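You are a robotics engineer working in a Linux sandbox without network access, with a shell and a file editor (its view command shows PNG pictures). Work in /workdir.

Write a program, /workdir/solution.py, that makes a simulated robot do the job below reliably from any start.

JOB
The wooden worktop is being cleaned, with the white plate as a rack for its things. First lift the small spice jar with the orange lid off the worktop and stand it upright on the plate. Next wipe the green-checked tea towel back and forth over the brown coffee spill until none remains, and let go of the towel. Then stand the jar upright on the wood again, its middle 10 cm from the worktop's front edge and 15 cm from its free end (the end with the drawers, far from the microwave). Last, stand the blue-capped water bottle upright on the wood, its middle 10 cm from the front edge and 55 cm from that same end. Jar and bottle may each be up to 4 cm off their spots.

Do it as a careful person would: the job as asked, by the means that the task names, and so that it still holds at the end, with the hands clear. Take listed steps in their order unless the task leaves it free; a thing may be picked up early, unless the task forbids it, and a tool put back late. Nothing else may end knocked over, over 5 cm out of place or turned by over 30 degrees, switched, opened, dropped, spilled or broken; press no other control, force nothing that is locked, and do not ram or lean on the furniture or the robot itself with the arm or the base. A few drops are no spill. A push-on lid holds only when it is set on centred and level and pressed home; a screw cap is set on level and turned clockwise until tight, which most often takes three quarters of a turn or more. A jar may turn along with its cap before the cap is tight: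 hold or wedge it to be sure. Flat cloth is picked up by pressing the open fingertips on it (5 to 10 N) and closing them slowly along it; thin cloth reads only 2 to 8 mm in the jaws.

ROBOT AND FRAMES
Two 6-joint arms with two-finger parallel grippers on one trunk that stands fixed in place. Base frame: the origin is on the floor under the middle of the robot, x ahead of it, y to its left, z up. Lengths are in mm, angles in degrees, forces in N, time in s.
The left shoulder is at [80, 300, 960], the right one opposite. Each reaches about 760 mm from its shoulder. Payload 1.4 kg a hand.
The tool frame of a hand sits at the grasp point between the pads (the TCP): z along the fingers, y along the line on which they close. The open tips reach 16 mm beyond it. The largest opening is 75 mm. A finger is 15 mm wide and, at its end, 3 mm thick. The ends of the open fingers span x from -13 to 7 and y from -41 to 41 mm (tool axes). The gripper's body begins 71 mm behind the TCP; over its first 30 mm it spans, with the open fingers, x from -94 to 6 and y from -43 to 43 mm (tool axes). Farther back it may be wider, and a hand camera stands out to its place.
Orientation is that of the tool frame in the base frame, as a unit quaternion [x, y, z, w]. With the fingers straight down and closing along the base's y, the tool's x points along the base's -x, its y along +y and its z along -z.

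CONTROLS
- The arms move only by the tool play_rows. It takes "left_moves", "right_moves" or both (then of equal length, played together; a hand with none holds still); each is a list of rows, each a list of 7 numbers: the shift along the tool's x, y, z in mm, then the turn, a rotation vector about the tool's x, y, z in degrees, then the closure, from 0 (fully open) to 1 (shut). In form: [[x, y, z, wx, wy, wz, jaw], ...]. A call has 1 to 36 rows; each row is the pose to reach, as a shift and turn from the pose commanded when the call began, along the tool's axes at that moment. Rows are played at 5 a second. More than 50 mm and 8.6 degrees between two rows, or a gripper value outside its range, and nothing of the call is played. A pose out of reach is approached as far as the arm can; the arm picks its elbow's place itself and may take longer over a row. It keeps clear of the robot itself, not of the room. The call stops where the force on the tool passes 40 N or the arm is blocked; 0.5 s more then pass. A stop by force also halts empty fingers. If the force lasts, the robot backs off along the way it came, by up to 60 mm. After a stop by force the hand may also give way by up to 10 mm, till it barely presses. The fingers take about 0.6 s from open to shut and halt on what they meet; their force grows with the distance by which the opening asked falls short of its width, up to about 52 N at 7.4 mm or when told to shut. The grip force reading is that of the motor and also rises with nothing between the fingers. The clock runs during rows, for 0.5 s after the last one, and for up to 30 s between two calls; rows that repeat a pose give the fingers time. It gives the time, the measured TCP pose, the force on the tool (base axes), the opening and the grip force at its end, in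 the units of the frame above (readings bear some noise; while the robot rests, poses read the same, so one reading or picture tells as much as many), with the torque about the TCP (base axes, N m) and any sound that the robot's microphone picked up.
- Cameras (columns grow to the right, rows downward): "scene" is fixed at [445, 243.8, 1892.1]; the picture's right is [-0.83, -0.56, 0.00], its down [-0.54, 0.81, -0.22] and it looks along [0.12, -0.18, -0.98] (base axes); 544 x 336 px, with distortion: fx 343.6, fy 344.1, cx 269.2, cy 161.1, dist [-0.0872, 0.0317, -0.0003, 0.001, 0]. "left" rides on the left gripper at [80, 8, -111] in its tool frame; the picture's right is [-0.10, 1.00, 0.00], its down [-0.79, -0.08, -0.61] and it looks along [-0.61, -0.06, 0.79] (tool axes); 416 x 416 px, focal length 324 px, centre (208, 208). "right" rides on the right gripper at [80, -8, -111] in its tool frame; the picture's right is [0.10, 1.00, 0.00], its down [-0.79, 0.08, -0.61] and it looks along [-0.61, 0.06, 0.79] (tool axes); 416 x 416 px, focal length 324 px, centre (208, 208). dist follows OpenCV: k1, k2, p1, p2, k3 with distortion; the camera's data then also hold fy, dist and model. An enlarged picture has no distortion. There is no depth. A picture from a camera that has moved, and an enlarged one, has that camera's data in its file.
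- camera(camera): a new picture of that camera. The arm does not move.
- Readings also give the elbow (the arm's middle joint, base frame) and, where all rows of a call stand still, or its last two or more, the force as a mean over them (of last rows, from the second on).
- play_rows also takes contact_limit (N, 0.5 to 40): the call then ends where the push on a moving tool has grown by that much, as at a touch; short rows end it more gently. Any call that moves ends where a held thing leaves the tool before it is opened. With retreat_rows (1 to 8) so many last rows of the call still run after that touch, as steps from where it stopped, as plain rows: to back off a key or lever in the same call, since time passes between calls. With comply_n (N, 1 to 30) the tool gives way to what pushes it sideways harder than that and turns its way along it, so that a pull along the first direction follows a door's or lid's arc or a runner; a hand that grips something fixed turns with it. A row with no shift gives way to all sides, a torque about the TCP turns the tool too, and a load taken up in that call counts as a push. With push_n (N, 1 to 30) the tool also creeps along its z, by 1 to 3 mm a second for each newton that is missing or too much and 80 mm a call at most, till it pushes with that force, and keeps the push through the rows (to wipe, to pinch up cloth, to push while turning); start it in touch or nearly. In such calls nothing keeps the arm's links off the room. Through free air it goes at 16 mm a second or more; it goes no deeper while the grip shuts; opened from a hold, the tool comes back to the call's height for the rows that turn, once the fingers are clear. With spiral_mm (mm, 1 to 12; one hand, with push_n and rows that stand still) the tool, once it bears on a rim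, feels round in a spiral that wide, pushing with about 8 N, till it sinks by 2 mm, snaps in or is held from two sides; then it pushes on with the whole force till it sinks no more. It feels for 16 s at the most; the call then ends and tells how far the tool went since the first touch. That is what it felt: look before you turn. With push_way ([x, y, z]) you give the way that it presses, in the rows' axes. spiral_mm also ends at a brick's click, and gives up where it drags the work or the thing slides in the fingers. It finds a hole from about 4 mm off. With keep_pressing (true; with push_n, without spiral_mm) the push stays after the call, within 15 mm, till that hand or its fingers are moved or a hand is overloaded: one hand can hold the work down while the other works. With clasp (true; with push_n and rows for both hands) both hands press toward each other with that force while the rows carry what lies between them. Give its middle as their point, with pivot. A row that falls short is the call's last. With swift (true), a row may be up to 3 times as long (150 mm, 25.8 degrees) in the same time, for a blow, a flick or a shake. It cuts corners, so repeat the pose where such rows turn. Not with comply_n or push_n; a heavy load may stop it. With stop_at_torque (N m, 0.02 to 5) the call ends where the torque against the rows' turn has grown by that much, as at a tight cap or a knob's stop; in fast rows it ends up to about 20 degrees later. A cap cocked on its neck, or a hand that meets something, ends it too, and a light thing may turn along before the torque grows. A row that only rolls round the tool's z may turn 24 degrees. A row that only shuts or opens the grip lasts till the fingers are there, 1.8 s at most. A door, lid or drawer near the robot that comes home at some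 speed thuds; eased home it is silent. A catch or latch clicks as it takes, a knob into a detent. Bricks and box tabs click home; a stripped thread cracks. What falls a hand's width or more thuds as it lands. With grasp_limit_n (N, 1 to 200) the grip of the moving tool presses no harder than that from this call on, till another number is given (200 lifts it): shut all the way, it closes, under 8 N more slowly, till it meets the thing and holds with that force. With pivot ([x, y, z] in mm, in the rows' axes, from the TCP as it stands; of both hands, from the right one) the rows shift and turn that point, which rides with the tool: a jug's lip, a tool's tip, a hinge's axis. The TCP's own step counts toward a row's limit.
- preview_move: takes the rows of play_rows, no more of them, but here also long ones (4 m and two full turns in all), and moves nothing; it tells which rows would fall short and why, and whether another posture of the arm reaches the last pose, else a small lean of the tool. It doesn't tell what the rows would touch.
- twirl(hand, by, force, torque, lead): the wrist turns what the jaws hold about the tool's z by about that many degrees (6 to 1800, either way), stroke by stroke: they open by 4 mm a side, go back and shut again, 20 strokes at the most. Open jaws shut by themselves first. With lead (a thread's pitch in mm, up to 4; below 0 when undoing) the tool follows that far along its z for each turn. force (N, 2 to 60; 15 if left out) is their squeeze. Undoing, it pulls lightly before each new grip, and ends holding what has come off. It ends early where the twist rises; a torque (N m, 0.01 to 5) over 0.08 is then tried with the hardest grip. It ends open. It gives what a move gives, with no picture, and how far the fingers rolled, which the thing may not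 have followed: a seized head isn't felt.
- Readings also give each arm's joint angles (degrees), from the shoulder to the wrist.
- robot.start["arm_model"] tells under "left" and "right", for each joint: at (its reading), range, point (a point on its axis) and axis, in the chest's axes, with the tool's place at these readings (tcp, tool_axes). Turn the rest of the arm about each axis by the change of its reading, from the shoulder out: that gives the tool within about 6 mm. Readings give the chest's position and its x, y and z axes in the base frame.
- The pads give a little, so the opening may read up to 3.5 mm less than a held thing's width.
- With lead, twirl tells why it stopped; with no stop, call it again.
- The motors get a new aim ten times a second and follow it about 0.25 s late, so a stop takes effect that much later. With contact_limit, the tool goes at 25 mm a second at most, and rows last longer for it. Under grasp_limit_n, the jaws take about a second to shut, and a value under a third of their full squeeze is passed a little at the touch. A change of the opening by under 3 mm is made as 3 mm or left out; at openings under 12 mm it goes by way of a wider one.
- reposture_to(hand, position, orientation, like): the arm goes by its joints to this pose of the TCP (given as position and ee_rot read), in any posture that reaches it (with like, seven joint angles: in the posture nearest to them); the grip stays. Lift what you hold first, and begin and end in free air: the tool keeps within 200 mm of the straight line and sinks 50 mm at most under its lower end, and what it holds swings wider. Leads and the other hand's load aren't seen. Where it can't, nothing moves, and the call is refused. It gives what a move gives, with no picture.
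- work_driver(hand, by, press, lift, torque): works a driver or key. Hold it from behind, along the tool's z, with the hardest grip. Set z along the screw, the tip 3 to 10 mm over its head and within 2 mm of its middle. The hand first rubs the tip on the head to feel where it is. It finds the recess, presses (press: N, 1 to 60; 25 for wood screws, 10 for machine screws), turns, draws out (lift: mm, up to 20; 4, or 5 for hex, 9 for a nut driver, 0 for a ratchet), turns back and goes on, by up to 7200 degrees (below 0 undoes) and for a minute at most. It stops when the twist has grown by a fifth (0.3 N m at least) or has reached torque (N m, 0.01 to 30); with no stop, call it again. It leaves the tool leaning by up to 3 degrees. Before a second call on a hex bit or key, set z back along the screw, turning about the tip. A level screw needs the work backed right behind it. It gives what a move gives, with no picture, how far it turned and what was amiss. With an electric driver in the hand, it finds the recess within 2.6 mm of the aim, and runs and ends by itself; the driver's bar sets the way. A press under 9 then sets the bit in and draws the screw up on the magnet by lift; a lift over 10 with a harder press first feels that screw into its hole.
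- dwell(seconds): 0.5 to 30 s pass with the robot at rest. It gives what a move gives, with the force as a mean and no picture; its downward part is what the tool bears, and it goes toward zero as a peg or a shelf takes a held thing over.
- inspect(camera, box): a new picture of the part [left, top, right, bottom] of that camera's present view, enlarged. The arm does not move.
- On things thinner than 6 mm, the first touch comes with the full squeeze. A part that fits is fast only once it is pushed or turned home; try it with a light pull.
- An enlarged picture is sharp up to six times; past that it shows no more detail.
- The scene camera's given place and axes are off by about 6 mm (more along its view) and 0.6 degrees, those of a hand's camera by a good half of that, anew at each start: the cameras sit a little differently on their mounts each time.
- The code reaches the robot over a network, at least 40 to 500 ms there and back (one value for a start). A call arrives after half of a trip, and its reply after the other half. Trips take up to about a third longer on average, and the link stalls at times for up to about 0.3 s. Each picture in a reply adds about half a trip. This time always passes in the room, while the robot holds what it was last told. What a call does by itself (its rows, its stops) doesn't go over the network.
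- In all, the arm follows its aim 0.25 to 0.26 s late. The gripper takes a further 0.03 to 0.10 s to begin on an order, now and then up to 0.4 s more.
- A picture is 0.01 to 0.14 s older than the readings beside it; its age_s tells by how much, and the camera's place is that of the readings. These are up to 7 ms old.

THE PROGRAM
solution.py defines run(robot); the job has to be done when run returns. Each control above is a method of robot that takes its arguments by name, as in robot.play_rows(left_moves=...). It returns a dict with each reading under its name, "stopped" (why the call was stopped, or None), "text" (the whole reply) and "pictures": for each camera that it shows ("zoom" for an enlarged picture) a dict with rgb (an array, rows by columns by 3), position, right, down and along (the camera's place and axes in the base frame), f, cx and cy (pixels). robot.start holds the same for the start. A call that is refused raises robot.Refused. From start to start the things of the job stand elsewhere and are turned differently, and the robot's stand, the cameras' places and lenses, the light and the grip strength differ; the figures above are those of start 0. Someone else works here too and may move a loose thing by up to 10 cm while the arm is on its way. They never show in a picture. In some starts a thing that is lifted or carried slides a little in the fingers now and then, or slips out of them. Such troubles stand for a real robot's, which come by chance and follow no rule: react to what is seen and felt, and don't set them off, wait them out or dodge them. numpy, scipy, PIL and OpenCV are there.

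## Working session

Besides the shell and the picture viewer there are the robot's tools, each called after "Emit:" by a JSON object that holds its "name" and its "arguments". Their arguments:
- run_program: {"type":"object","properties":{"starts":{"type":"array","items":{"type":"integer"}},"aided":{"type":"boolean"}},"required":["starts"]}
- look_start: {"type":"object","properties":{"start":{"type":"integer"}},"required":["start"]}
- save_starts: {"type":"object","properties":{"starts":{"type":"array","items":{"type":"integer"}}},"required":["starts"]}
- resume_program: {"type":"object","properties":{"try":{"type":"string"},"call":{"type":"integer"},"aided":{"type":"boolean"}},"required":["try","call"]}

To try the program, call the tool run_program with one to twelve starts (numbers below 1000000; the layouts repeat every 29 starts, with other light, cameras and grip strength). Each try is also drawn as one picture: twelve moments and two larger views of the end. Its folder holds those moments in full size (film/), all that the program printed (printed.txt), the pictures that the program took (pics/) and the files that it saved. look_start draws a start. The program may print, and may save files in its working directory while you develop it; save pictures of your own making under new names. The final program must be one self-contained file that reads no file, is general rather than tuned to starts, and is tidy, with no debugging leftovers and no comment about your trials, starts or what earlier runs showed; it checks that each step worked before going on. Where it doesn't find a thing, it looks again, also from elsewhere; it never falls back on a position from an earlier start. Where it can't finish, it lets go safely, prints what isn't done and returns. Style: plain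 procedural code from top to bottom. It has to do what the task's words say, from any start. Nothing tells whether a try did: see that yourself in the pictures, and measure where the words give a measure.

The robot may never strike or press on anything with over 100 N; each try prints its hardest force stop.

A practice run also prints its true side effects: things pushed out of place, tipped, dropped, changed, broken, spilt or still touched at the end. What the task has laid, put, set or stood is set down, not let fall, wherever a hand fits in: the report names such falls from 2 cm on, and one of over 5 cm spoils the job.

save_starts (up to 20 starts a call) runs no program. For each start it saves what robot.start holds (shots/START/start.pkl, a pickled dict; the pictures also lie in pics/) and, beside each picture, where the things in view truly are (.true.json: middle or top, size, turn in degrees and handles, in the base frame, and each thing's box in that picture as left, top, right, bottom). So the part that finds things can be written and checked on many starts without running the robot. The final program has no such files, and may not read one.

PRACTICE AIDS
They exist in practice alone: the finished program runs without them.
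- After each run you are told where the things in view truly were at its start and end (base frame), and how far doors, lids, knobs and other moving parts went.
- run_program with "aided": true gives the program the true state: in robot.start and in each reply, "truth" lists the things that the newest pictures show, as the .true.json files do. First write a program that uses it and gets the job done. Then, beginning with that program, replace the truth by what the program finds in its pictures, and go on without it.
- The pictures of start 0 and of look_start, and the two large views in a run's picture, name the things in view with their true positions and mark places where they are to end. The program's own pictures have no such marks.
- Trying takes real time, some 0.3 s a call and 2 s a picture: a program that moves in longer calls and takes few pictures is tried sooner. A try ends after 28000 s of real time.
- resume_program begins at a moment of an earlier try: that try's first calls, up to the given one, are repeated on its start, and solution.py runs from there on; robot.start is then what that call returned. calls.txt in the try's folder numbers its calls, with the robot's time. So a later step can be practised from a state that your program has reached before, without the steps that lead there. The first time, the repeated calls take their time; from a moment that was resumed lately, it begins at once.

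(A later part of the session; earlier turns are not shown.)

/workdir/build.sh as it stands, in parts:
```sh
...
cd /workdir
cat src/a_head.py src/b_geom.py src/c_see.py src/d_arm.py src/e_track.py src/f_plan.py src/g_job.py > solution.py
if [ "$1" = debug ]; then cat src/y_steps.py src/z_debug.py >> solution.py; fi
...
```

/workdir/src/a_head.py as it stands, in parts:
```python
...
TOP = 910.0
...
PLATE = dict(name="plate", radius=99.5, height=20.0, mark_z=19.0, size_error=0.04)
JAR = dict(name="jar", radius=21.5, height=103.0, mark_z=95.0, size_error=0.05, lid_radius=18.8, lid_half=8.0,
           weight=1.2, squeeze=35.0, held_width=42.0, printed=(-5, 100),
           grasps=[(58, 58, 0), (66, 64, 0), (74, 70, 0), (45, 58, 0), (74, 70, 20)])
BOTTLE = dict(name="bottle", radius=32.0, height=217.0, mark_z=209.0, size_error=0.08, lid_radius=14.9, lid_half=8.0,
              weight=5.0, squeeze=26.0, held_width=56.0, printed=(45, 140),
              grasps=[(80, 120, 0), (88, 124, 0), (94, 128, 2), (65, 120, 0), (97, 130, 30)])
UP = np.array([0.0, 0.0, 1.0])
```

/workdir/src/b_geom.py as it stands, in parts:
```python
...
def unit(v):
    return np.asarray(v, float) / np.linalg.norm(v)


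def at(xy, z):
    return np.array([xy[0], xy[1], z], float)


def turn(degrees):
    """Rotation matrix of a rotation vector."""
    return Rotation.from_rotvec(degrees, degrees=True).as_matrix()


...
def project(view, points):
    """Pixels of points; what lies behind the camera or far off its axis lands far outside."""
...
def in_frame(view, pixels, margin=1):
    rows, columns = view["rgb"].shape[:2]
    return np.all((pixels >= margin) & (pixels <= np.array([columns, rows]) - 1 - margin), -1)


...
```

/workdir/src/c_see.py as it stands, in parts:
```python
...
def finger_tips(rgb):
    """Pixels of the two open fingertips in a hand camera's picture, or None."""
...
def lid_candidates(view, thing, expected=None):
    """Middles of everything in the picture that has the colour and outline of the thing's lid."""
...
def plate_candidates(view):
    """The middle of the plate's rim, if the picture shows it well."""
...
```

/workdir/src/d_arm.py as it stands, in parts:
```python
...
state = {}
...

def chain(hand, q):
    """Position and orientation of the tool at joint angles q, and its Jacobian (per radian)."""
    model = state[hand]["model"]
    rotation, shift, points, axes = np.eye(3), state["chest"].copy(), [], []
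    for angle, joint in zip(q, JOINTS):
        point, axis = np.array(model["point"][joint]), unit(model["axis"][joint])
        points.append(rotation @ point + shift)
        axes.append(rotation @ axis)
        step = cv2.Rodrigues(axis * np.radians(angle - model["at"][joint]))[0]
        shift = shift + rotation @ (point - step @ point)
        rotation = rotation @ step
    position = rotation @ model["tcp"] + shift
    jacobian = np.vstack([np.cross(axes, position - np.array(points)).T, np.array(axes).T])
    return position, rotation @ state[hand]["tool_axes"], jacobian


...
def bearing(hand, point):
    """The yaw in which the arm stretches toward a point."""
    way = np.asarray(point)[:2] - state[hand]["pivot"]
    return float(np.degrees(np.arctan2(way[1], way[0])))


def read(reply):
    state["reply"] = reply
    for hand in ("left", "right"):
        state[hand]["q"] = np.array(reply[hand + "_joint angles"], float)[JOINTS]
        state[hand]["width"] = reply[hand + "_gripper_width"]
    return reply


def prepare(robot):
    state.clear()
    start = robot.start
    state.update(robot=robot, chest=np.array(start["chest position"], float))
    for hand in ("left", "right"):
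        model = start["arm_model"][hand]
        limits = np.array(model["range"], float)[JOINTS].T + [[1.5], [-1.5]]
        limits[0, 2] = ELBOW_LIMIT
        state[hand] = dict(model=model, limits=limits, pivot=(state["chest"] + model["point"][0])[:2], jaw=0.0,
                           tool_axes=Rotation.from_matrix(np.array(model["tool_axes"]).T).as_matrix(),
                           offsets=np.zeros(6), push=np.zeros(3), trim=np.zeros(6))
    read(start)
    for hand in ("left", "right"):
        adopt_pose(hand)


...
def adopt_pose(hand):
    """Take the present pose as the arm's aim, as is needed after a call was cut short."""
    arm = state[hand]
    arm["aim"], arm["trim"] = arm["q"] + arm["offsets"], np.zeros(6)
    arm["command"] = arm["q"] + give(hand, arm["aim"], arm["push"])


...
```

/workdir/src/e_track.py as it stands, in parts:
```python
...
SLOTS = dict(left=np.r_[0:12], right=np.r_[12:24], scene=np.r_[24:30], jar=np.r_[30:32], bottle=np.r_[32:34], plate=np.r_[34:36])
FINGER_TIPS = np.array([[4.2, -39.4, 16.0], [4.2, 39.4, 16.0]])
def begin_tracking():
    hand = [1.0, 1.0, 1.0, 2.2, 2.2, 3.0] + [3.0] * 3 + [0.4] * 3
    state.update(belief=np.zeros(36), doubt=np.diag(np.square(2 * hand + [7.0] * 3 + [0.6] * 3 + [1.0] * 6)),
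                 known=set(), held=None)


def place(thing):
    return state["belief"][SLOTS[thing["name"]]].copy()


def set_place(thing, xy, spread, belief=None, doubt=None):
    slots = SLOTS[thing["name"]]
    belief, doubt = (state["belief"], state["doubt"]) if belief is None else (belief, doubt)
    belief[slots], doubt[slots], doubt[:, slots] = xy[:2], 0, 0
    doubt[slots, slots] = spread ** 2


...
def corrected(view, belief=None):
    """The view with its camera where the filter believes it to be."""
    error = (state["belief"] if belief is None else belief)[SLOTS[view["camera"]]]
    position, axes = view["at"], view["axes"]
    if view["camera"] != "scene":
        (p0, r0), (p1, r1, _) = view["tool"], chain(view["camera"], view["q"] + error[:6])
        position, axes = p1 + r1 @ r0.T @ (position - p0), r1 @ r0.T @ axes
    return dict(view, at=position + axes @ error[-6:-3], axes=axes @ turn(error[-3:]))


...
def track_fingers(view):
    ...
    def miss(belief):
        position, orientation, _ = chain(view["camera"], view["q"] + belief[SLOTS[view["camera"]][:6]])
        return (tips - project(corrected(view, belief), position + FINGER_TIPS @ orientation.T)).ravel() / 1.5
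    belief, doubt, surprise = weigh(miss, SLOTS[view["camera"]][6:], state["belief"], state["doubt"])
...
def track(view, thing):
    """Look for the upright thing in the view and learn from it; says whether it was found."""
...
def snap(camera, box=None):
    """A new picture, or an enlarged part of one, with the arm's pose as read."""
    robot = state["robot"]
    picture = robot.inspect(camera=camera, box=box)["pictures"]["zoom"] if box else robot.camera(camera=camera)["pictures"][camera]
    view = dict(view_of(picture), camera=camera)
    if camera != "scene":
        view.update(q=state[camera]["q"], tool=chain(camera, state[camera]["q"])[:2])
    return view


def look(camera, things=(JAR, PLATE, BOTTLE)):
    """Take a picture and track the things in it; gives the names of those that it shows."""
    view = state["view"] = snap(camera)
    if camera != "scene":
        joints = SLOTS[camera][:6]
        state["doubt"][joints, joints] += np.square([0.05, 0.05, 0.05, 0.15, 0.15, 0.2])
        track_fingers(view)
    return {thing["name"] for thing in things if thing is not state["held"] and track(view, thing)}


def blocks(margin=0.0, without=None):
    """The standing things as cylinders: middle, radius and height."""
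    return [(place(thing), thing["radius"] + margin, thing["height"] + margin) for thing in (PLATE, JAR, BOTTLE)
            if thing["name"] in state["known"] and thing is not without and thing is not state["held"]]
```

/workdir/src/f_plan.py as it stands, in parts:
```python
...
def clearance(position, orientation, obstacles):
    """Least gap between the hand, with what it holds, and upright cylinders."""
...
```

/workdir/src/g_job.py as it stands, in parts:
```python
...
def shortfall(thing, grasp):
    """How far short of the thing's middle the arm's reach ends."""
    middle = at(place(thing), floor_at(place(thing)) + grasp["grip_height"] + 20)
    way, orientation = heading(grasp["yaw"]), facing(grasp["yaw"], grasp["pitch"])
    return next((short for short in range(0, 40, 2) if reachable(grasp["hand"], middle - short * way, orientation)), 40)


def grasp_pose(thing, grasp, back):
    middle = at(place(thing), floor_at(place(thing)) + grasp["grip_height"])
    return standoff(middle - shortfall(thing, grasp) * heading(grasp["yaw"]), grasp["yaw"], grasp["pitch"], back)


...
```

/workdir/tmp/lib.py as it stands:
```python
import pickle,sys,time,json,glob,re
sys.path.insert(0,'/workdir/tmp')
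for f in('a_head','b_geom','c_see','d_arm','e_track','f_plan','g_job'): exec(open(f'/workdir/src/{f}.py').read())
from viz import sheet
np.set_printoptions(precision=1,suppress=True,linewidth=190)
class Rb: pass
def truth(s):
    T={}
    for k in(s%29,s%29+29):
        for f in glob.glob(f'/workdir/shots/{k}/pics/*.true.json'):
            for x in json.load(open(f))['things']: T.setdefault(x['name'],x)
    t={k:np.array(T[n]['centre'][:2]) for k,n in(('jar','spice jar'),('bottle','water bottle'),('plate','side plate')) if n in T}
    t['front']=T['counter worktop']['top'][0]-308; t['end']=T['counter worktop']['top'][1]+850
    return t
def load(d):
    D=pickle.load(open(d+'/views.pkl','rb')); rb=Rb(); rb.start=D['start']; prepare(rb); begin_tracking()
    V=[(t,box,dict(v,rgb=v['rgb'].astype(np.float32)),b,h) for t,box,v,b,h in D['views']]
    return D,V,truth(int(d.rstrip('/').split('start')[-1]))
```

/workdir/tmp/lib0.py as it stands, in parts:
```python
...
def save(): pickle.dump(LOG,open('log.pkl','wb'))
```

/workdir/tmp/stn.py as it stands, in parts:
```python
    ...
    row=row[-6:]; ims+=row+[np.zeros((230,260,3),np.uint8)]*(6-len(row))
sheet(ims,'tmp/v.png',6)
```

```bash
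cd /workdir && cat > tmp/rng3.py <<'EOF'
exec(open('tmp/lib.py').read())
X=[];Y=[]
for d in sys.argv[1:]:
    D=pickle.load(open(d+'/views.pkl','rb')); V=D['views']; T=truth(int(d.split('start')[-1]))
    idx=[i for i,x in enumerate(V) if x[4]=='bottle']; last=(idx[0]-1) if idx else len(V)-1
    b=V[last][3]; e=b[32:34]-T['bottle']
    X.append(b[:30]);Y.append(e)
    print(d[-7:],'err',e,'front %.0f'%(D['front']-T['front']),'L',b[:6],b[6:9],'R',b[12:18],'S',b[24:27])
X=np.array(X);Y=np.array(Y)
np.set_printoptions(precision=2)
for k in range(2): print(np.array([np.corrcoef(X[:,j],Y[:,k])[0,1] for j in range(30)]))
EOF
OMP_NUM_THREADS=1 python3 tmp/rng3.py runs/013_* runs/014_* runs/016_*
```

```text
_start1 err [-8.2 10.1] front -5 L [-0.4  0.5 -0.   3.3  0.4 -6.8] [-1.7  2.4  1.9] R [ 0.8 -0.3  0.2  1.4  1.7 -2.7] S [-2.3  3.2 -6.8]
start14 err [-11.2   4.1] front -10 L [-0.5  0.1  1.   3.7  0.2  1.7] [-1.3 -0.2 -1.2] R [-0.5 -0.6  0.   2.4 -0.6  1.8] S [ 3.6  3.  -2.6]
start20 err [1.2 0.2] front 1 L [-0.5  0.3  0.1  1.2 -0.8  4.5] [-1.2 -3.8  1.6] R [-0.5 -0.1  0.2  1.5  0.1 -3.4] S [ 0.7  0.6 -2.5]
_start4 err [10.7  1.3] front 10 L [-0.7 -0.1  0.2 -1.4 -1.4  1.9] [ 2.1 -0.1 -4.7] R [-0.6 -0.  -0.   0.4 -0.1 -0.5] S [5.7 1.5 8.9]
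_start5 err [19.1 -1.2] front 13 L [-1.  -0.7  0.6 -4.9 -1.4  4.2] [-0.4 -1.5  5.4] R [-2.  -0.  -0.3 -0.4 -1.5 -0.3] S [ 2.7 -6.3  5.7]
_start6 err [-6.7  6.8] front -1 L [-0.8  0.4  0.5  3.  -0.5 -0.4] [ 4.2 -0.3  3.1] R [-0.  -0.7 -0.2  0.9 -0.8 -2.6] S [-4.7 -3.8  2.3]
_start7 err [ 1.5 -2.2] front 2 L [-0.   0.1  0.2  0.1 -0.2 -1. ] [ 0.1 -3.4  7.4] R [-1.3  0.1  0.3  1.8 -1.6 -1.4] S [-1.4  0.1 -1.6]
_start8 err [-6.5  5. ] front -4 L [-0.3  0.6  0.1  3.5  1.1  1.1] [1.5 0.5 2.9] R [ 0.9 -1.2 -0.6 -0.8  1.4 -1.8] S [ 5.2 -2.6 -2.9]
start13 err [10.1 -0.5] front 10 L [ 0.   0.2 -0.4 -1.5  0.4 -0.5] [-0.5  0.5 -5.2] R [ 0.1 -0.2 -0.2 -0.9  1.4 -1.7] S [-0.5 -0.  -1.5]
start15 err [-7.  11.6] front -2 L [-1.9  0.3  0.6  3.5 -1.3  1.9] [ 3.5 -1.7 -0.9] R [ 1.3 -0.7 -0.2 -0.1  1.8 -2.2] S [-6.2  0.4 -4. ]
start16 err [7.1 0.9] front 6 L [ 0.6  0.3 -0.2 -1.   2.   1.5] [-1.6 -3.7  1.7] R [-0.9  1.1  0.8  2.3  1.2  0.6] S [-1.2 -0.8 -4.4]
start17 err [-0.4  9.6] front -1 L [-1.5  0.6 -0.2  1.9 -1.6  3.1] [-2.2 -1.2 -2.9] R [ 0.5 -1.1 -0.7 -1.1  0.2  1.1] S [-1.4 -1.6 -4.7]
start18 err [16.4 -0.1] front 14 L [-0.8  0.2 -0.1 -2.8 -1.   1.7] [ 0.3 -0.3  5.8] R [-0.8  0.1 -0.1 -1.1  0.7 -0.7] S [2.3 1.5 2.9]
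start19 err [-2.6  5.4] front -1 L [-0.1  0.1  0.3  1.8  1.3 -1.3] [ 2.3 -1.3 -0.3] R [ 0.  -0.8 -0.4 -0.  -1.5 -3.4] S [-2.7  2.2  0.3]
start21 err [ 3.1 -1. ] front 4 L [ 0.1  0.1  0.2 -0.5  0.6  0.9] [-0.3 -2.8  0.5] R [-0.7 -0.1  0.3  1.4  0.7 -5.4] S [  2.1  -0.5 -12. ]
start22 err [-1.9  3.3] front -2 L [-0.1 -0.1  0.8  1.2  1.2  1.8] [ 0.1 -2.4  5.9] R [-0.4 -0.2  0.1  1.2 -0.5 -3.7] S [ 1.4 -2.5 -8.3]
start23 err [1.5 5.6] front -0 L [-1.7  0.5 -0.2  1.7 -3.2 -1.7] [ 0.7 -0.   3.7] R [ 0.  -0.8 -0.3  0.1 -0.  -1.1] S [-1.5 -4.3 -0.4]
start24 err [-5.1  9.8] front -4 L [-0.5 -0.1  0.5  2.4  1.1 -4.5] [ 0.4  0.7 -2.7] R [ 0.3 -0.1  0.4  2.3  1.2 -1.3] S [-0.   3.2 -3.7]
start25 err [0.5 2.7] front -0 L [-0.   0.1  0.3  0.7  0.4 -0.9] [ 0.1 -0.2  3.3] R [-0.8 -0.2  0.2  1.9 -0.7 -0.3] S [ 3.8 -2.1 -5.5]
_start9 err [15.8  0.7] front 7 L [-0.5  0.5 -0.8 -2.  -0.7  1.6] [ 0.1 -3.5 -1.6] R [-0.5 -0.4 -0.4 -1.4  0.2 -1.5] S [ 4.2  4.1 -5.4]
start30 err [-6.6  7.8] front -6 L [-0.2  0.6 -0.4  3.6  0.6 -6.7] [ 0.9 -2.9 -0.9] R [ 0.8 -0.4  0.2  1.6  1.8 -2.5] S [-5.5 -1.3 -2.5]
start31 err [-5.9  2. ] front -5 L [-0.1  0.1  0.4  2.4  0.1 -4.1] [-1.8 -3.5 -4.1] R [ 0.3 -0.2  0.3  2.5  2.4 -1.6] S [ 5.  -2.3 -5.7]
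start32 err [7.2 8.4] front 8 L [-0.8  0.3 -0.1 -0.6 -0.7 -2.2] [-0.4 -2.4  0.7] R [ 0.7 -0.9 -0.7 -2.3  0.6 -1.3] S [-3.9 -1.3 -0.7]
start33 err [ 8.7 -4.2] front 8 L [-0.3  0.  -0.1 -1.4 -1.5  1.7] [ 1.1 -1.9 -3.4] R [-1.  -0.3 -0.   0.5 -0.1 -0.2] S [-1.4 -3.  -2.8]
start34 err [18.1 -2.3] front 15 L [-0.7 -0.6  0.3 -4.7 -1.3  4.5] [-0.3 -0.4  2.9] R [-1.8 -0.4 -0.4 -0.2 -1.5  0.1] S [ 1.2 -3.7  2.3]
start35 err [-3.4 12.4] front 2 L [-1.4  0.4  0.6  2.8 -1.2 -0.6] [ 0.8 -1.9 -0.7] R [ 0.  -0.6 -0.2  0.6 -0.9 -2.4] S [ 2.1  3.  -1.1]
start36 err [ 3.7 -0.7] front 3 L [-0.   0.2  0.   0.2 -0.2 -0.9] [1.5 1.5 1.6] R [-1.2 -0.2  0.3  2.3 -1.6 -1.3] S [-4.8  0.5  3.1]
start37 err [-4.7  8.4] front -3 L [-0.7  0.7 -0.1  3.6  0.5  0.5] [ 2.6 -0.  -3.9] R [ 1.  -1.3 -0.6 -0.6  1.4 -1.7] S [ 6.4  2.1 -0.5]
start38 err [11.7  7.7] front 12 L [-1.  -0.5  0.  -1.5 -0.9  2.5] [-0.  -2.1  3.3] R [-0.2 -0.6 -0.4 -1.3 -0.  -1.9] S [-2.9  0.2 -9.7]
start39 err [-1.7  1.9] front 0 L [-0.2  0.4  0.   1.5  0.2 -0.3] [-1.8  0.7 -0.9] R [-0.2 -0.8 -0.4  0.1 -0.7 -0.9] S [-0.1 -1.5 -8.9]
start40 err [3.1 7.4] front 3 L [-0.2  0.2 -0.2  0.8  1.  -1.9] [-2.2 -2.2  4.3] R [-0.6 -0.2  0.   1.1 -1.   0.8] S [2.7 1.7 3.7]
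start56 err [-15.3   8.4] front -10 L [-1.   0.7  0.5  5.4 -0.7  1. ] [-1.3 -1.7 -0.5] R [ 0.6 -0.9  0.2  3.2  0.4 -1.3] S [-5.5 -2.7  0.4]
[ 0.07 -0.59 -0.4  -0.97 -0.32  0.46 -0.08 -0.14  0.2   0.38 -0.02 -0.12 -0.66  0.41 -0.19 -0.53 -0.3   0.22  0.12  0.08  0.21 -0.3  -0.58 -0.03  0.23 -0.13  0.26  0.41  0.45  0.42]
[-0.53  0.42  0.14  0.68  0.04 -0.39  0.14  0.16 -0.16  0.23  0.06 -0.07  0.78 -0.54 -0.23 -0.06  0.32 -0.1  -0.17 -0.01 -0.22  0.41  0.58  0.13 -0.28  0.28 -0.11 -0.29 -0.35 -0.56]
```

```bash
cd /workdir && cat > tmp/meas.py <<'EOF'
exec(open('tmp/lib.py').read())
from multiprocessing import Pool
def one(d):
    D,V,T=load(d); out=[]; gone=set()
    for t,box,v,b,held in V:
        if held: gone.add(held)
        if box or held: continue
        w=corrected(v,b); meta={k:x for k,x in v.items() if k!='rgb'}
        if v['camera']!='scene':
            tips=finger_tips(v['rgb'])
            if tips is not None: out.append((t,meta,'tips',tips,None))
        for th in (JAR,BOTTLE,PLATE):
            if th['name'] in gone: continue
            true=at(T[th['name']],TOP+th['mark_z']+(6 if th is BOTTLE else 0))
            bel=at(b[SLOTS[th['name']]],true[2]) if b[SLOTS[th['name']]].any() else true
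            if th is not PLATE and not in_frame(w,project(w,bel),-20): continue
            cs=plate_candidates(w) if th is PLATE else lid_candidates(w,th,bel)
            c=[c for c in cs if np.linalg.norm(np.cross(unit(c-w['at']),bel-w['at']))<25 and abs(np.log(np.linalg.norm(c-w['at'])/np.linalg.norm(bel-w['at'])))<.25]
            if c: out.append((t,meta,th['name'],(c[0]-w['at'])@w['axes'],true))
    return d,(D['start'],T,out)
if __name__=='__main__':
    with Pool(2) as p: R=dict(p.map(one,sys.argv[1:]))
    pickle.dump(R,open('tmp/meas.pkl','wb'))
EOF
time OMP_NUM_THREADS=1 python3 tmp/meas.py runs/012_* runs/013_* runs/014_* runs/016_*
```

```text
real	2m26.946s
user	4m19.555s
sys	0m3.724s
```

```bash
cd /workdir && cat > tmp/fitm.py <<'EOF'
exec(open('tmp/lib.py').read())
R=pickle.load(open('tmp/meas.pkl','rb'))
hand=sys.argv[1]
def cam(v,x,model):
    p0,r0=v['tool']
    if model=='tool':
        p1=p0+x[3:6]; r1=r0@turn(x[:3])
    elif model=='base':
        p1=p0+x[3:6]; r1=turn(x[:3])@r0
    else:
        p1,r1,_=chain(hand,v['q']+x[:6])
        if model=='shift': p1=p1+x[12:15]
        if model=='tshift': p1=p1+r1@x[12:15]
    pos,ax=p1+r1@r0.T@(v['at']-p0),r1@r0.T@v['axes']
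    return p1,r1,dict(v,at=pos+ax@x[6:9],axes=ax@turn(x[9:12]))
def res(x,M,model):
    out=[]
    for t,v,name,z,true in M:
        p1,r1,c=cam(v,x,model)
        if name=='tips': out.append((z-project(c,p1+FINGER_TIPS@r1.T)).ravel()/1.5/2)
        else:
            due=(true-c['at'])@c['axes']; out.append((unit(z)-unit(due))[:2]/(0.003+0.4/np.linalg.norm(z)))
    return np.concatenate(out)
ALL={}
for d,(start,T,M) in R.items():
    rb=Rb(); rb.start=start; prepare(rb); M=[m for m in M if m[1]['camera']==hand and m[0]<400]
    M=[m for m in M if m[2]!='tips']+[m for m in M if m[2]=='tips'][:4]
    line=d[-7:]+' n%d'%len(M)
    for model in('joint','shift','tshift','tool'):
        sig=np.r_[[5]*6,[3]*3,[.4]*3,[20]*3]
        if model=='tool': sig[3:6]=20
        f=least_squares(lambda x:np.r_[res(x,M,model),x/sig],np.zeros(15),loss='soft_l1',x_scale=sig,max_nfev=12)
        line+=' | %s %.0f'%(model,2*f.cost); ALL[d,model]=f.x
        if model=='joint': line+=' '+str(f.x[:6])
        if model=='shift': line+=' '+str(f.x[12:])
    print(line,flush=True)
pickle.dump(ALL,open('tmp/fit_%s.pkl'%hand,'wb'))
EOF
time OMP_NUM_THREADS=1 python3 tmp/fitm.py left
```

```text
_start0 n41 | joint 46 [ 0.8  0.3 -0.2  0.3  2.4  1.6] | shift 42 [-2.8 -5.2  2. ] | tshift 38 | tool 81
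_start1 n26 | joint 50 [ 0.5  1.6 -1.1  3.4  0.9 -6. ] | shift 35 [11.1 -2.9  7.6] | tshift 53 | tool 163
_start2 n30 | joint 57 [-0.2  1.2 -0.7  2.6  0.  -3.3] | shift 35 [ 6.9 -7.3  4. ] | tshift 38 | tool 155
_start3 n26 | joint 27 [ 0.  -0.3  0.4 -0.4 -0.9 -2.6] | shift 26 [-2.4 -2.3  4.3] | tshift 25 | tool 30
_start1 n30 | joint 62 [ 0.5  2.  -1.7  3.7  0.9 -6.1] | shift 44 [12.1 -2.9  7.5] | tshift 47 | tool 194
start14 n32 | joint 78 [-0.5  1.3  0.2  3.6  0.1  1.7] | shift 32 [16.7  0.4  0.1] | tshift 61 | tool 323
start20 n30 | joint 36 [-0.4  0.6 -0.4  1.3 -0.5  4.7] | shift 31 [6.4 4.4 1. ] | tshift 33 | tool 75
_start4 n32 | joint 35 [-0.4 -1.   0.9 -1.5 -1.3  2.6] | shift 20 [-9.   4.3  7.1] | tshift 23 | tool 65
_start5 n30 | joint 152 [-0.7 -2.2  1.7 -4.8 -1.5  4. ] | shift 25 [-15.6  11.5   1.9] | tshift 113 | tool 289
_start6 n33 | joint 61 [-0.5  1.8 -1.5  3.6 -0.5 -0.5] | shift 50 [10.2 -0.1  2.3] | tshift 56 | tool 218
_start7 n43 | joint 44 [-0.1  0.1  0.   0.3  0.1 -0.1] | shift 44 [ 1.1  0.4 -1.1] | tshift 44 | tool 49
_start8 n36 | joint 56 [-0.1  1.9 -1.5  4.1  0.9  1.4] | shift 31 [ 9.8 -2.3  4.2] | tshift 37 | tool 255
start13 n35 | joint 38 [ 0.5 -1.   0.8 -1.6  0.5  0.6] | shift 24 [-11.5  -4.    5.1] | tshift 34 | tool 74
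start15 n31 | joint 67 [-0.7  1.9 -1.   3.9 -1.1  2.6] | shift 27 [13.3 -3.1  1.6] | tshift 46 | tool 281
start16 n32 | joint 35 [ 0.8 -0.4  0.4 -1.1  2.4  2. ] | shift 32 [-0.   3.7 -2.5] | tshift 32 | tool 80
start17 n35 | joint 38 [-0.7  1.1 -0.8  2.1 -1.5  3.5] | shift 30 [6.9 2.9 2.4] | tshift 33 | tool 156
start18 n26 | joint 38 [-0.2 -2.   2.6 -3.6 -0.7  1.8] | shift 19 [-9.5  1.3 -3.9] | tshift 26 | tool 137
start19 n32 | joint 37 [ 0.5  0.8 -0.3  1.8  1.9 -0.5] | shift 27 [ 5.5 -1.5  4.1] | tshift 27 | tool 111
start21 n35 | joint 28 [ 0.2 -0.2  0.4 -0.4  0.5  1.2] | shift 25 [-2.8 -5.1  8.5] | tshift 23 | tool 30
start22 n34 | joint 40 [0.2 0.2 0.4 1.4 1.9 2. ] | shift 32 [10.8 -1.3 -7.5] | tshift 39 | tool 122
start23 n30 | joint 32 [-1.1  0.9 -0.7  1.8 -2.7 -1.4] | shift 26 [ 7.9 11.4  3.5] | tshift 27 | tool 159
start24 n30 | joint 61 [ 0.4  1.1 -0.5  2.6  1.5 -3.6] | shift 25 [ 9.7 -0.3  1.7] | tshift 49 | tool 186
start25 n37 | joint 39 [ 0.1  0.4  0.   0.8  0.6 -0.5] | shift 36 [ 5.8  4.8 -0. ] | tshift 37 | tool 67
_start9 n29 | joint 62 [-0.2 -1.3  1.2 -2.6 -0.9  1.9] | shift 43 [-11.6   4.    9.3] | tshift 51 | tool 102
start30 n32 | joint 60 [ 0.5  1.9 -1.6  3.8  0.9 -6. ] | shift 34 [10.4 -0.3  4.8] | tshift 41 | tool 244
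start31 n36 | joint 71 [-0.1  1.1 -0.8  2.6  0.3 -3.3] | shift 42 [11.9  1.3 -2.7] | tshift 51 | tool 196
start32 n33 | joint 37 [ 0.1 -0.2  0.4 -0.4 -0.7 -2.1] | shift 36 [-4.9 -0.4  5.4] | tshift 33 | tool 49
start33 n36 | joint 49 [-0.5 -0.9  0.7 -1.5 -1.3  2.4] | shift 36 [-6.6  5.8  4.6] | tshift 41 | tool 89
start34 n31 | joint 144 [-1.1 -2.3  1.6 -4.7 -1.9  3.6] | shift 23 [-17.8   8.6   3.7] | tshift 107 | tool 284
start35 n29 | joint 45 [-0.5  1.8 -1.5  3.6 -0.6 -0.2] | shift 40 [10.1  7.3  1.5] | tshift 43 | tool 200
start36 n39 | joint 33 [ 0.2  0.1  0.2  0.2  0.3 -0.4] | shift 33 [-1.3  0.3  2.7] | tshift 29 | tool 35
start37 n33 | joint 49 [-0.1  1.8 -1.3  4.1  0.9  1.1] | shift 30 [10.4  2.6  5.5] | tshift 36 | tool 246
start38 n71 | joint 83 [-0.1 -1.6  2.  -3.5 -0.7  2.7] | shift 63 [-14.1  -0.6   7.5] | tshift 72 | tool 147
start39 n29 | joint 28 [-0.2  0.6 -0.2  1.8  0.4 -0.2] | shift 24 [ 5.9  3.9 -0.1] | tshift 25 | tool 98
start40 n31 | joint 42 [ 0.5  0.7 -1.   1.   1.1 -1.5] | shift 34 [ 3.2 -1.1  3.2] | tshift 35 | tool 50
start56 n27 | joint 86 [-1.3  2.5 -0.6  5.1 -0.8  0.6] | shift 40 [26.1  7.4 -4.6] | tshift 71 | tool 289
real	2m14.471s
user	2m10.297s
sys	0m0.252s
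```

```bash
cd /workdir && cat > tmp/fitm2.py <<'EOF'
exec(open('tmp/lib.py').read())
from multiprocessing import Pool
R=pickle.load(open('tmp/meas.pkl','rb'))
hand=sys.argv[1]
def cam(v,x,model,J0):
    p0,r0=v['tool']
    p1,r1,_=chain(hand,v['q']+x[:6])
    p1=p1+x[12:15]-(model!='shift')*J0@np.radians(x[:6])
    pos,ax=p1+r1@r0.T@(v['at']-p0),r1@r0.T@v['axes']
    return p1,r1,dict(v,at=pos+ax@x[6:9],axes=ax@turn(x[9:12]))
def res(x,M,model,J0):
    out=[]
    for t,v,name,z,true in M:
        p1,r1,c=cam(v,x,model,J0)
        if name=='tips': out.append((z-project(c,p1+FINGER_TIPS@r1.T)).ravel()/1.5/2)
        else:
            due=(true-c['at'])@c['axes']; out.append((unit(z)-unit(due))[:2]/(0.003+0.4/np.linalg.norm(z)))
    return np.concatenate(out)
def one(d):
    start,T,M=R[d]
    rb=Rb(); rb.start=start; prepare(rb); M=[m for m in M if m[1]['camera']==hand and m[0]<400]
    J0=chain(hand,state[hand]['q'])[2][:3]
    M=[m for m in M if m[2]!='tips']+[m for m in M if m[2]=='tips'][:4]
    line=d[-7:]+' n%d'%len(M); X=[]
    for model,s in(('shift',20),('tied',20),('tied',.01)):
        sig=np.r_[1,1,1,3,3,3,[3]*3,[.4]*3,[s]*3]
        f=least_squares(lambda x:np.r_[res(x,M,model,J0),x/sig],np.zeros(15),loss='soft_l1',x_scale=sig,max_nfev=12)
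        line+=' | %s %.0f'%(model,2*f.cost); X.append(f.x)
        line+=' '+str(f.x[12:] if s>1 else f.x[:6])
    return line,X,J0
if __name__=='__main__':
    with Pool(2) as p: O=p.map(one,list(R))
    print('\n'.join(o[0] for o in O[::2]))
    X=np.array([o[1] for o in O]); pickle.dump(X,open('tmp/fit_%s.pkl'%hand,'wb'))
    print('free shift',X[:,0,12:].mean(0),X[:,0,12:].std(0),'rest of tied',X[:,1,12:].mean(0),X[:,1,12:].std(0),'offsets',X[:,1,:6].std(0))
    A=np.c_[X[:,0,:6],np.ones(len(X))]; print(np.linalg.lstsq(A,X[:,0,12:],rcond=None)[0].T); print(-np.radians(O[0][2]))
EOF
time OMP_NUM_THREADS=1 python3 tmp/fitm2.py left; OMP_NUM_THREADS=1 python3 tmp/fitm2.py right | tail -7
```

```text
_start0 n41 | shift 42 [-3.8 -5.2  3. ] | tied 42 [-5.  -0.9 -0.3] | tied 45 [ 0.6  0.2 -0.2  0.3  2.4  1.3]
_start2 n30 | shift 37 [ 8.2 -6.2  1.8] | tied 37 [-4.7 -0.2  0.1] | tied 38 [-0.3 -0.3  0.4  2.6  0.1 -3.2]
_start1 n30 | shift 36 [ 9.6 -3.2  5.3] | tied 35 [-5.8  1.5  1.7] | tied 40 [ 0.3  0.1 -0.   3.3  0.7 -6. ]
start20 n30 | shift 32 [5.7 4.1 1.5] | tied 32 [ 2.5 -4.8  0.9] | tied 45 [ 0.2  0.8 -0.5  1.4 -0.5  4.7]
_start5 n30 | shift 26 [-16.4  10.1   1.4] | tied 26 [ 1.   2.2 -1.9] | tied 30 [-0.2 -0.2  0.5 -4.7 -1.   4.7]
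_start7 n43 | shift 44 [ 1.1  0.4 -1. ] | tied 44 [-0.2  0.7 -0.4] | tied 45 [-0.1 -0.1 -0.   0.4  0.  -0.1]
start13 n35 | shift 24 [-10.9  -3.9   4.1] | tied 24 [-5.7 -1.2  0.4] | tied 29 [ 0.2 -0.1 -0.  -1.5  0.5  0.1]
start16 n32 | shift 33 [-0.8  3.1 -2. ] | tied 33 [ 3.7  2.2 -1. ] | tied 37 [ 0.6 -0.1  0.1 -0.9  2.4  2. ]
start18 n26 | shift 20 [-9.8  1.6 -3.8] | tied 20 [ 0.7 -0.2 -3.4] | tied 24 [-0.2 -0.3  0.5 -2.7 -0.7  2. ]
start21 n35 | shift 26 [-2.5 -4.3  6.9] | tied 26 [-4.8 -2.8  2. ] | tied 28 [ 0.4 -0.3  0.9 -0.6  0.5  1.3]
start23 n30 | shift 27 [ 8.3 11.3  2.8] | tied 27 [1.1 3.9 1. ] | tied 30 [-0.4  0.1  0.1  1.6 -2.7 -1.1]
start25 n37 | shift 36 [ 5.2  4.3 -0.3] | tied 36 [ 0.3  3.1 -0.2] | tied 42 [ 0.1 -0.2  0.3  0.8  0.5 -0.4]
start30 n32 | shift 35 [11.6  0.1  3.3] | tied 35 [-3.8  2.8  1.9] | tied 41 [ 0.4  0.  -0.2  3.5  0.8 -5.9]
start32 n33 | shift 37 [-4.  -0.3  3.7] | tied 37 [-4.4 -0.  -0.3] | tied 38 [ 0.2 -0.1  0.3 -0.3 -0.6 -2. ]
start34 n31 | shift 26 [-17.8   8.5   3.3] | tied 25 [-0.6  1.7 -0.9] | tied 27 [-0.4 -0.1  0.2 -4.5 -1.2  4.7]
start36 n39 | shift 33 [-0.8  0.3  1.7] | tied 33 [-3.1  0.1 -0.4] | tied 34 [ 0.4 -0.1  0.1  0.3  0.3 -0.3]
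start38 n71 | shift 64 [-13.9  -0.8   5.9] | tied 66 [-3.  -3.4 -1.7] | tied 69 [ 0.1 -0.2  0.9 -3.1 -0.6  2.6]
start40 n31 | shift 35 [ 3.1 -1.7  3.1] | tied 35 [0.3 0.2 2.1] | tied 38 [ 0.2  0.3 -0.1  0.5  1.  -1.7]
free shift [2.9 1.2 1.8] [9.9 4.2 3.2] rest of tied [-2.4  0.6  0.2] [2.6 2.1 1.3] offsets [0.4 0.3 0.3 2.5 1.1 2.8]
[[ 2.3 -3.2  0.7  4.1 -0.8  0.  -0.3]
 [10.8 -1.1  0.3  0.2 -3.9  0.6  0.3]
 [ 0.4  7.4  4.3 -0.8  0.1 -0.1 -0.3]]
[[-0.   1.3  5.4  4.2 -0.   0. ]
 [ 5.9 -0.  -0.  -0.  -2.9  0.8]
 [-0.   5.5  3.5 -0.8 -0.   0. ]]
free shift [ 3.  -2.6  6.1] [13.3  4.1  8.2] rest of tied [-0.  -5.1  7.3] [5.5 4.2 8.8] offsets [0.1 0.1 0.2 2.3 1.  1.6]
[[ -0.  -13.7  -4.8   5.9  -0.8  -1.   -4.4]
 [  3.7  -2.4   2.5   0.1   2.1  -0.1  -3. ]
 [-11.6 -33.7   0.9   1.9   1.4  -0.7  -1.6]]
[[-0.   1.3  5.4  4.2  0.   0. ]
 [-5.9 -0.  -0.  -0.   2.9 -0.8]
 [ 0.   5.6  3.5 -0.7 -0.   0. ]]
real	1m12.667s
user	2m3.833s
sys	0m0.229s
```

```bash
cd /workdir && cp -r src tmp/src_016 && python3 - <<'EOF'
p='src/d_arm.py'; s=open(p).read()
s=s.replace('''def chain(hand, q):
    """Position and orientation of the tool at joint angles q, and its Jacobian (per radian)."""
    model = state[hand]["model"]
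    rotation, shift, points, axes = np.eye(3), state["chest"].copy(), [], []
''','''def chain(hand, q, offsets=None):
    """Position and orientation of the tool at joint angles q, and its Jacobian (per radian).

    In the arm's rest posture the joints' offsets turn the tool but do not shift it.
    """
    arm = state[hand]
    model, offsets = arm["model"], arm["offsets"] if offsets is None else offsets
    rotation, shift, points, axes = np.eye(3), state["chest"] - arm["rest_levers"] @ offsets, [], []
''')
s=s.replace('''    return position, rotation @ state[hand]["tool_axes"], jacobian''','''    return position, rotation @ arm["tool_axes"], jacobian''')
s=s.replace('''offsets=np.zeros(6), push=np.zeros(3), trim=np.zeros(6))
    read(start)
    for hand in ("left", "right"):
        adopt_pose(hand)''','''offsets=np.zeros(6), rest_levers=np.zeros((3, 6)), push=np.zeros(3))
    read(start)
    for hand in ("left", "right"):
        state[hand]["rest_levers"] = np.radians(chain(hand, state[hand]["q"])[2][:3])
        adopt_pose(hand)''')
open(p,'w').write(s)
p='src/e_track.py'; s=open(p).read()
s=s.replace('''chain(view["camera"], view["q"] + error[:6])
''','''chain(view["camera"], view["q"] + error[:6], error[:6])
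''')
s=s.replace('''        position, orientation, _ = chain(view["camera"], view["q"] + belief[SLOTS[view["camera"]][:6]])
''','''        offsets = belief[SLOTS[view["camera"]][:6]]
        position, orientation, _ = chain(view["camera"], view["q"] + offsets, offsets)
''')
s=s.replace('''tool=chain(camera, state[camera]["q"])[:2])''','''tool=chain(camera, state[camera]["q"], np.zeros(6))[:2])''')
open(p,'w').write(s)
EOF
diff -r tmp/src_016 src | head -70
cat > tmp/ekf2.py <<'EOF'
exec(open('tmp/lib.py').read())
from multiprocessing import Pool
from itertools import groupby
R=pickle.load(open('tmp/meas.pkl','rb')); cur={}
def finger_tips(rgb): return cur.get('tips')
def cands(w,name): return [w['at']+w['axes']@cur[name]] if name in cur else []
def plate_candidates(w): return cands(w,'plate')
def lid_candidates(w,th,e=None): return cands(w,th['name'])
_weigh=weigh; S=[]
def weigh(miss,slots,b,d):
    r=_weigh(miss,slots,b,d)
    if len(slots)>6: S.append(r[2])
    return r
def one(a):
    global snap
    d,tied,prior=a; start,T,M=R[d]; rb=Rb(); rb.start=start; prepare(rb); begin_tracking(); S.clear()
    if not tied:
        for h in('left','right'): state[h]['rest_levers']*=0
    for h in('left','right'): j=SLOTS[h][:6]; state['doubt'][j,j]=np.square(prior)
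    out={}
    for key,g in groupby(M,key=lambda m:id(m[1])):
        g=list(g); cur.clear(); cur.update({m[2]:m[3] for m in g}); v=dict(g[0][1],rgb=np.zeros((416,416,3)))
        snap=lambda c,box=None:v
        got=look(v['camera'])
        for th in(JAR,BOTTLE):
            if th['name'] in got: out[th['name']]=place(th)-T[th['name']]
    return np.r_[out['jar'],out['bottle'],np.mean(np.minimum(S,14)),np.mean(np.array(S)>14)*100]
if __name__=='__main__':
    for tied,prior in((0,[1,1,1,2.2,2.2,3]),(1,[1,1,1,2.2,2.2,3]),(1,[.6,.6,.6,2.6,2,3])):
        with Pool(2) as p: X=np.array(p.map(one,[(d,tied,prior) for d in R]))
        np.set_printoptions(precision=2); print(tied,prior,'mean',X.mean(0),'sd',X.std(0)[:4],'max',abs(X).max(0)[:4],flush=True)
EOF
time OMP_NUM_THREADS=1 python3 tmp/ekf2.py
```

```text
diff -r tmp/src_016/d_arm.py src/d_arm.py
18,21c18,25
< def chain(hand, q):
<     """Position and orientation of the tool at joint angles q, and its Jacobian (per radian)."""
<     model = state[hand]["model"]
<     rotation, shift, points, axes = np.eye(3), state["chest"].copy(), [], []
---
> def chain(hand, q, offsets=None):
>     """Position and orientation of the tool at joint angles q, and its Jacobian (per radian).
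> 
>     In the arm's rest posture the joints' offsets turn the tool but do not shift it.
>     """
>     arm = state[hand]
>     model, offsets = arm["model"], arm["offsets"] if offsets is None else offsets
>     rotation, shift, points, axes = np.eye(3), state["chest"] - arm["rest_levers"] @ offsets, [], []
31c35
<     return position, rotation @ state[hand]["tool_axes"], jacobian
---
>     return position, rotation @ arm["tool_axes"], jacobian
80c84
<                            offsets=np.zeros(6), push=np.zeros(3), trim=np.zeros(6))
---
>                            offsets=np.zeros(6), rest_levers=np.zeros((3, 6)), push=np.zeros(3))
82a87
>         state[hand]["rest_levers"] = np.radians(chain(hand, state[hand]["q"])[2][:3])
diff -r tmp/src_016/e_track.py src/e_track.py
39c39
<         (p0, r0), (p1, r1, _) = view["tool"], chain(view["camera"], view["q"] + error[:6])
---
>         (p0, r0), (p1, r1, _) = view["tool"], chain(view["camera"], view["q"] + error[:6], error[:6])
73c73,74
<         position, orientation, _ = chain(view["camera"], view["q"] + belief[SLOTS[view["camera"]][:6]])
---
>         offsets = belief[SLOTS[view["camera"]][:6]]
>         position, orientation, _ = chain(view["camera"], view["q"] + offsets, offsets)
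115c116
<         view.update(q=state[camera]["q"], tool=chain(camera, state[camera]["q"])[:2])
---
>         view.update(q=state[camera]["q"], tool=chain(camera, state[camera]["q"], np.zeros(6))[:2])
0 [1, 1, 1, 2.2, 2.2, 3] mean [ 0.27  3.32 -0.54  3.76  0.95  0.59] sd [8.72 3.37 8.78 4.52] max [19.41  9.77 19.3  12.63]
1 [1, 1, 1, 2.2, 2.2, 3] mean [4.4  1.08 4.06 2.23 1.05 0.99] sd [1.26 1.67 2.11 2.55] max [7.02 6.11 8.82 9.77]
1 [0.6, 0.6, 0.6, 2.6, 2, 3] mean [3.57 0.5  3.3  1.62 1.1  1.37] sd [1.17 1.56 1.92 2.31] max [6.17 5.09 6.69 7.97]
real	1m2.230s
user	1m45.779s
sys	0m0.799s
```

```bash
cd /workdir && cat > tmp/ekf3.py <<'EOF'
src=open('tmp/ekf2.py').read().split("def one(a)")[0]; exec(src)
from collections import Counter
def one(a):
    global snap
    d,prior,noise=a; start,T,M=R[d]; rb=Rb(); rb.start=start; prepare(rb); begin_tracking(); S.clear()
    for h in('left','right'): j=SLOTS[h][:6]; state['doubt'][j,j]=np.square(prior)
    out={}; ev=[]
    for key,g in groupby(M,key=lambda m:id(m[1])):
        g=list(g); cur.clear(); cur.update({m[2]:m[3] for m in g}); v=dict(g[0][1],rgb=np.zeros((416,416,3)))
        c=v['camera']
        if c!='scene':
            j=SLOTS[c][:6]; state['doubt'][j,j]+=np.square(noise); track_fingers(v)
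        for th in(JAR,PLATE,BOTTLE):
            n=len(S); known=th['name'] in state['known']
            if track(v,th): out[th['name']]=place(th)-T[th['name']]
            if known and len(S)>n and S[n]>14: ev.append((d[-7:],round(g[0][0]),c,th['name'],round(S[n]),int(np.linalg.norm(cur[th['name']])),(place(th)-T[th['name']]).round()))
    return np.r_[out['jar'],out['bottle']],ev
if __name__=='__main__':
    for k,(prior,noise) in enumerate((([.7,.7,.7,2.6,2,3],[.05,.05,.05,.15,.15,.2]),([.7,.7,.7,2.6,2,3],[.1,.1,.1,.2,.2,.2]))):
        with Pool(2) as p: O=p.map(one,[(d,prior,noise) for d in R])
        X=np.array([o[0] for o in O]); ev=sum((o[1] for o in O),[])
        np.set_printoptions(precision=2); print(prior,noise,'mean',X.mean(0),'sd',X.std(0),'max',abs(X).max(0),Counter((e[2],e[3]) for e in ev),flush=True)
        if k==0:
            for e in ev[:40]: print(*e)
EOF
time OMP_NUM_THREADS=1 python3 tmp/ekf3.py
```

```text
[0.7, 0.7, 0.7, 2.6, 2, 3] [0.05, 0.05, 0.05, 0.15, 0.15, 0.2] mean [3.8  0.66 3.53 1.79] sd [1.18 1.6  1.98 2.42] max [6.39 5.38 7.35 8.63] Counter({('right', 'bottle'): 17, ('left', 'plate'): 2, ('left', 'jar'): 1, ('left', 'bottle'): 1})
_start1 32 right bottle 19 610 [0. 2.]
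_start1 88 right bottle 22 636 [-1.  0.]
_start2 22 right bottle 18 751 [-1. -4.]
_start2 64 right bottle 23 708 [ 2. -1.]
_start1 33 right bottle 21 612 [0. 1.]
_start1 327 right bottle 17 613 [3. 2.]
_start9 15 left plate 15 749 [-2.  0.]
start30 20 right bottle 19 637 [55. 35.]
start30 22 right bottle 42 614 [38. 14.]
start30 22 right bottle 43 623 [15. -5.]
start30 62 right bottle 32 608 [ 9. -3.]
start30 233 right bottle 18 611 [ 8. -3.]
start30 233 right bottle 16 605 [ 8. -3.]
start31 26 right bottle 17 705 [ 0. -6.]
start31 26 right bottle 25 707 [ 1. -6.]
start31 77 right bottle 23 703 [ 2. -4.]
start31 277 right bottle 17 711 [ 2. -4.]
start31 277 right bottle 16 700 [ 2. -4.]
start35 41 left jar 16 158 [ 4. -1.]
start40 14 left plate 34 656 [ 4. -6.]
start56 236 left bottle 15 207 [7. 6.]
[0.7, 0.7, 0.7, 2.6, 2, 3] [0.1, 0.1, 0.1, 0.2, 0.2, 0.2] mean [4.35 0.65 3.61 1.58] sd [1.26 1.57 1.94 2.26] max [6.86 5.11 7.25 8.76] Counter({('right', 'bottle'): 13, ('left', 'plate'): 2})
real	0m41.586s
user	1m10.344s
sys	0m0.530s
```

```bash
cd /workdir && python3 - <<'EOF'
p='src/e_track.py'; s=open(p).read()
s=s.replace("hand = [1.0, 1.0, 1.0, 2.2, 2.2, 3.0]","hand = [0.7, 0.7, 0.7, 2.6, 2.0, 3.0]").replace("np.square([0.05, 0.05, 0.05, 0.15, 0.15, 0.2])","np.square([0.08, 0.08, 0.08, 0.2, 0.2, 0.2])")
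open(p,'w').write(s)
EOF
cat > tmp/far.py <<'EOF'
exec(open('tmp/lib.py').read())
D,V,_=load('runs/016_start38'); state['known']={'jar','bottle','plate'}
for th,xy in((JAR,(643,334)),(BOTTLE,(800,96)),(PLATE,(777,116))): set_place(th,np.array(xy,float),3)
t0=time.time()
for pitch,h in((80,120),(88,124),(91,126),(94,128),(97,130),(97,136),(100,136),(94,120),(90,112),(100,142)):
    line='%d %d:'%(pitch,h)
    for swing in(0,6,12,25,-12):
        g=dict(hand='left',yaw=bearing('left',place(BOTTLE))+swing,pitch=pitch,grip_height=h)
        short=shortfall(BOTTLE,g); room=min(clearance(*grasp_pose(BOTTLE,g,b),blocks(without=BOTTLE)) for b in(0,35,70,110))
        line+='  [%d] short %d room %.0f'%(swing,short,room)
    print(line)
print(time.time()-t0)
EOF
python3 tmp/far.py; grep -h "< plan_grasp" runs/01[3-6]*/log.txt | grep -E "'pitch': (9|8)" | sed -E "s/.*'pitch': ([0-9]+).*/\1/" | sort | uniq -c
```

```text
80 120:  [0] short 36 room 100  [6] short 36 room 100  [12] short 40 room 100  [25] short 40 room 100  [-12] short 40 room 96
88 124:  [0] short 16 room 48  [6] short 18 room 51  [12] short 22 room 58  [25] short 40 room 100  [-12] short 22 room 50
91 126:  [0] short 10 room 32  [6] short 12 room 32  [12] short 16 room 33  [25] short 36 room 79  [-12] short 16 room 32
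94 128:  [0] short 6 room 18  [6] short 8 room 18  [12] short 10 room 18  [25] short 30 room 41  [-12] short 10 room 18
97 130:  [0] short 2 room 4  [6] short 4 room 4  [12] short 8 room 4  [25] short 26 room 13  [-12] short 8 room 4
97 136:  [0] short 4 room 28  [6] short 4 room 28  [12] short 8 room 28  [25] short 28 room 38  [-12] short 8 room 28
100 136:  [0] short 0 room 8  [6] short 2 room 8  [12] short 6 room 8  [25] short 24 room 9  [-12] short 6 room 8
94 120:  [0] short 4 room -14  [6] short 6 room -14  [12] short 8 room -14  [25] short 28 room 12  [-12] short 8 room -14
90 112:  [0] short 8 room -16  [6] short 10 room -16  [12] short 14 room -15  [25] short 34 room 46  [-12] short 14 room -16
100 142:  [0] short 2 room 32  [6] short 2 room 32  [12] short 6 room 32  [25] short 26 room 34  [-12] short 6 room 32
6.871985912322998
     31 80
     10 88
      3 94
      1 96
      9 97
```

```bash
cd /workdir && cat > tmp/bshape.py <<'EOF'
exec(open('tmp/lib.py').read())
from PIL import Image
ims=[]
for d,tt in(('runs/016_start38',(239.9,242.3,247.0)),):
    D,V,T=load(d)
    for h in('left','right'): state[h]['rest_levers']*=0
    for t,box,v,b,held in V:
        if t in tt and v['camera']=='left':
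            w=corrected(v,b); im=cv2.resize(v['rgb'].astype(np.uint8),None,fx=1.3,fy=1.3); xy=b[32:34]; side=unit(np.cross(UP,at(xy,0)-at(w['at'],0)))
            for h in range(60,220,20):
                for s in(-1,1):
                    p=project(w,at(xy,916+h)+s*32*side)*1.3; cv2.circle(im,tuple(int(x) for x in p),2,(255,0,0),-1)
                cv2.putText(im,str(h),(int(p[0])+6,int(p[1])),0,.4,(255,0,0))
            ims.append(im)
Image.fromarray(np.hstack(ims)).save('tmp/v.png')
EOF
python3 tmp/bshape.py
```

```text
(no output)
```

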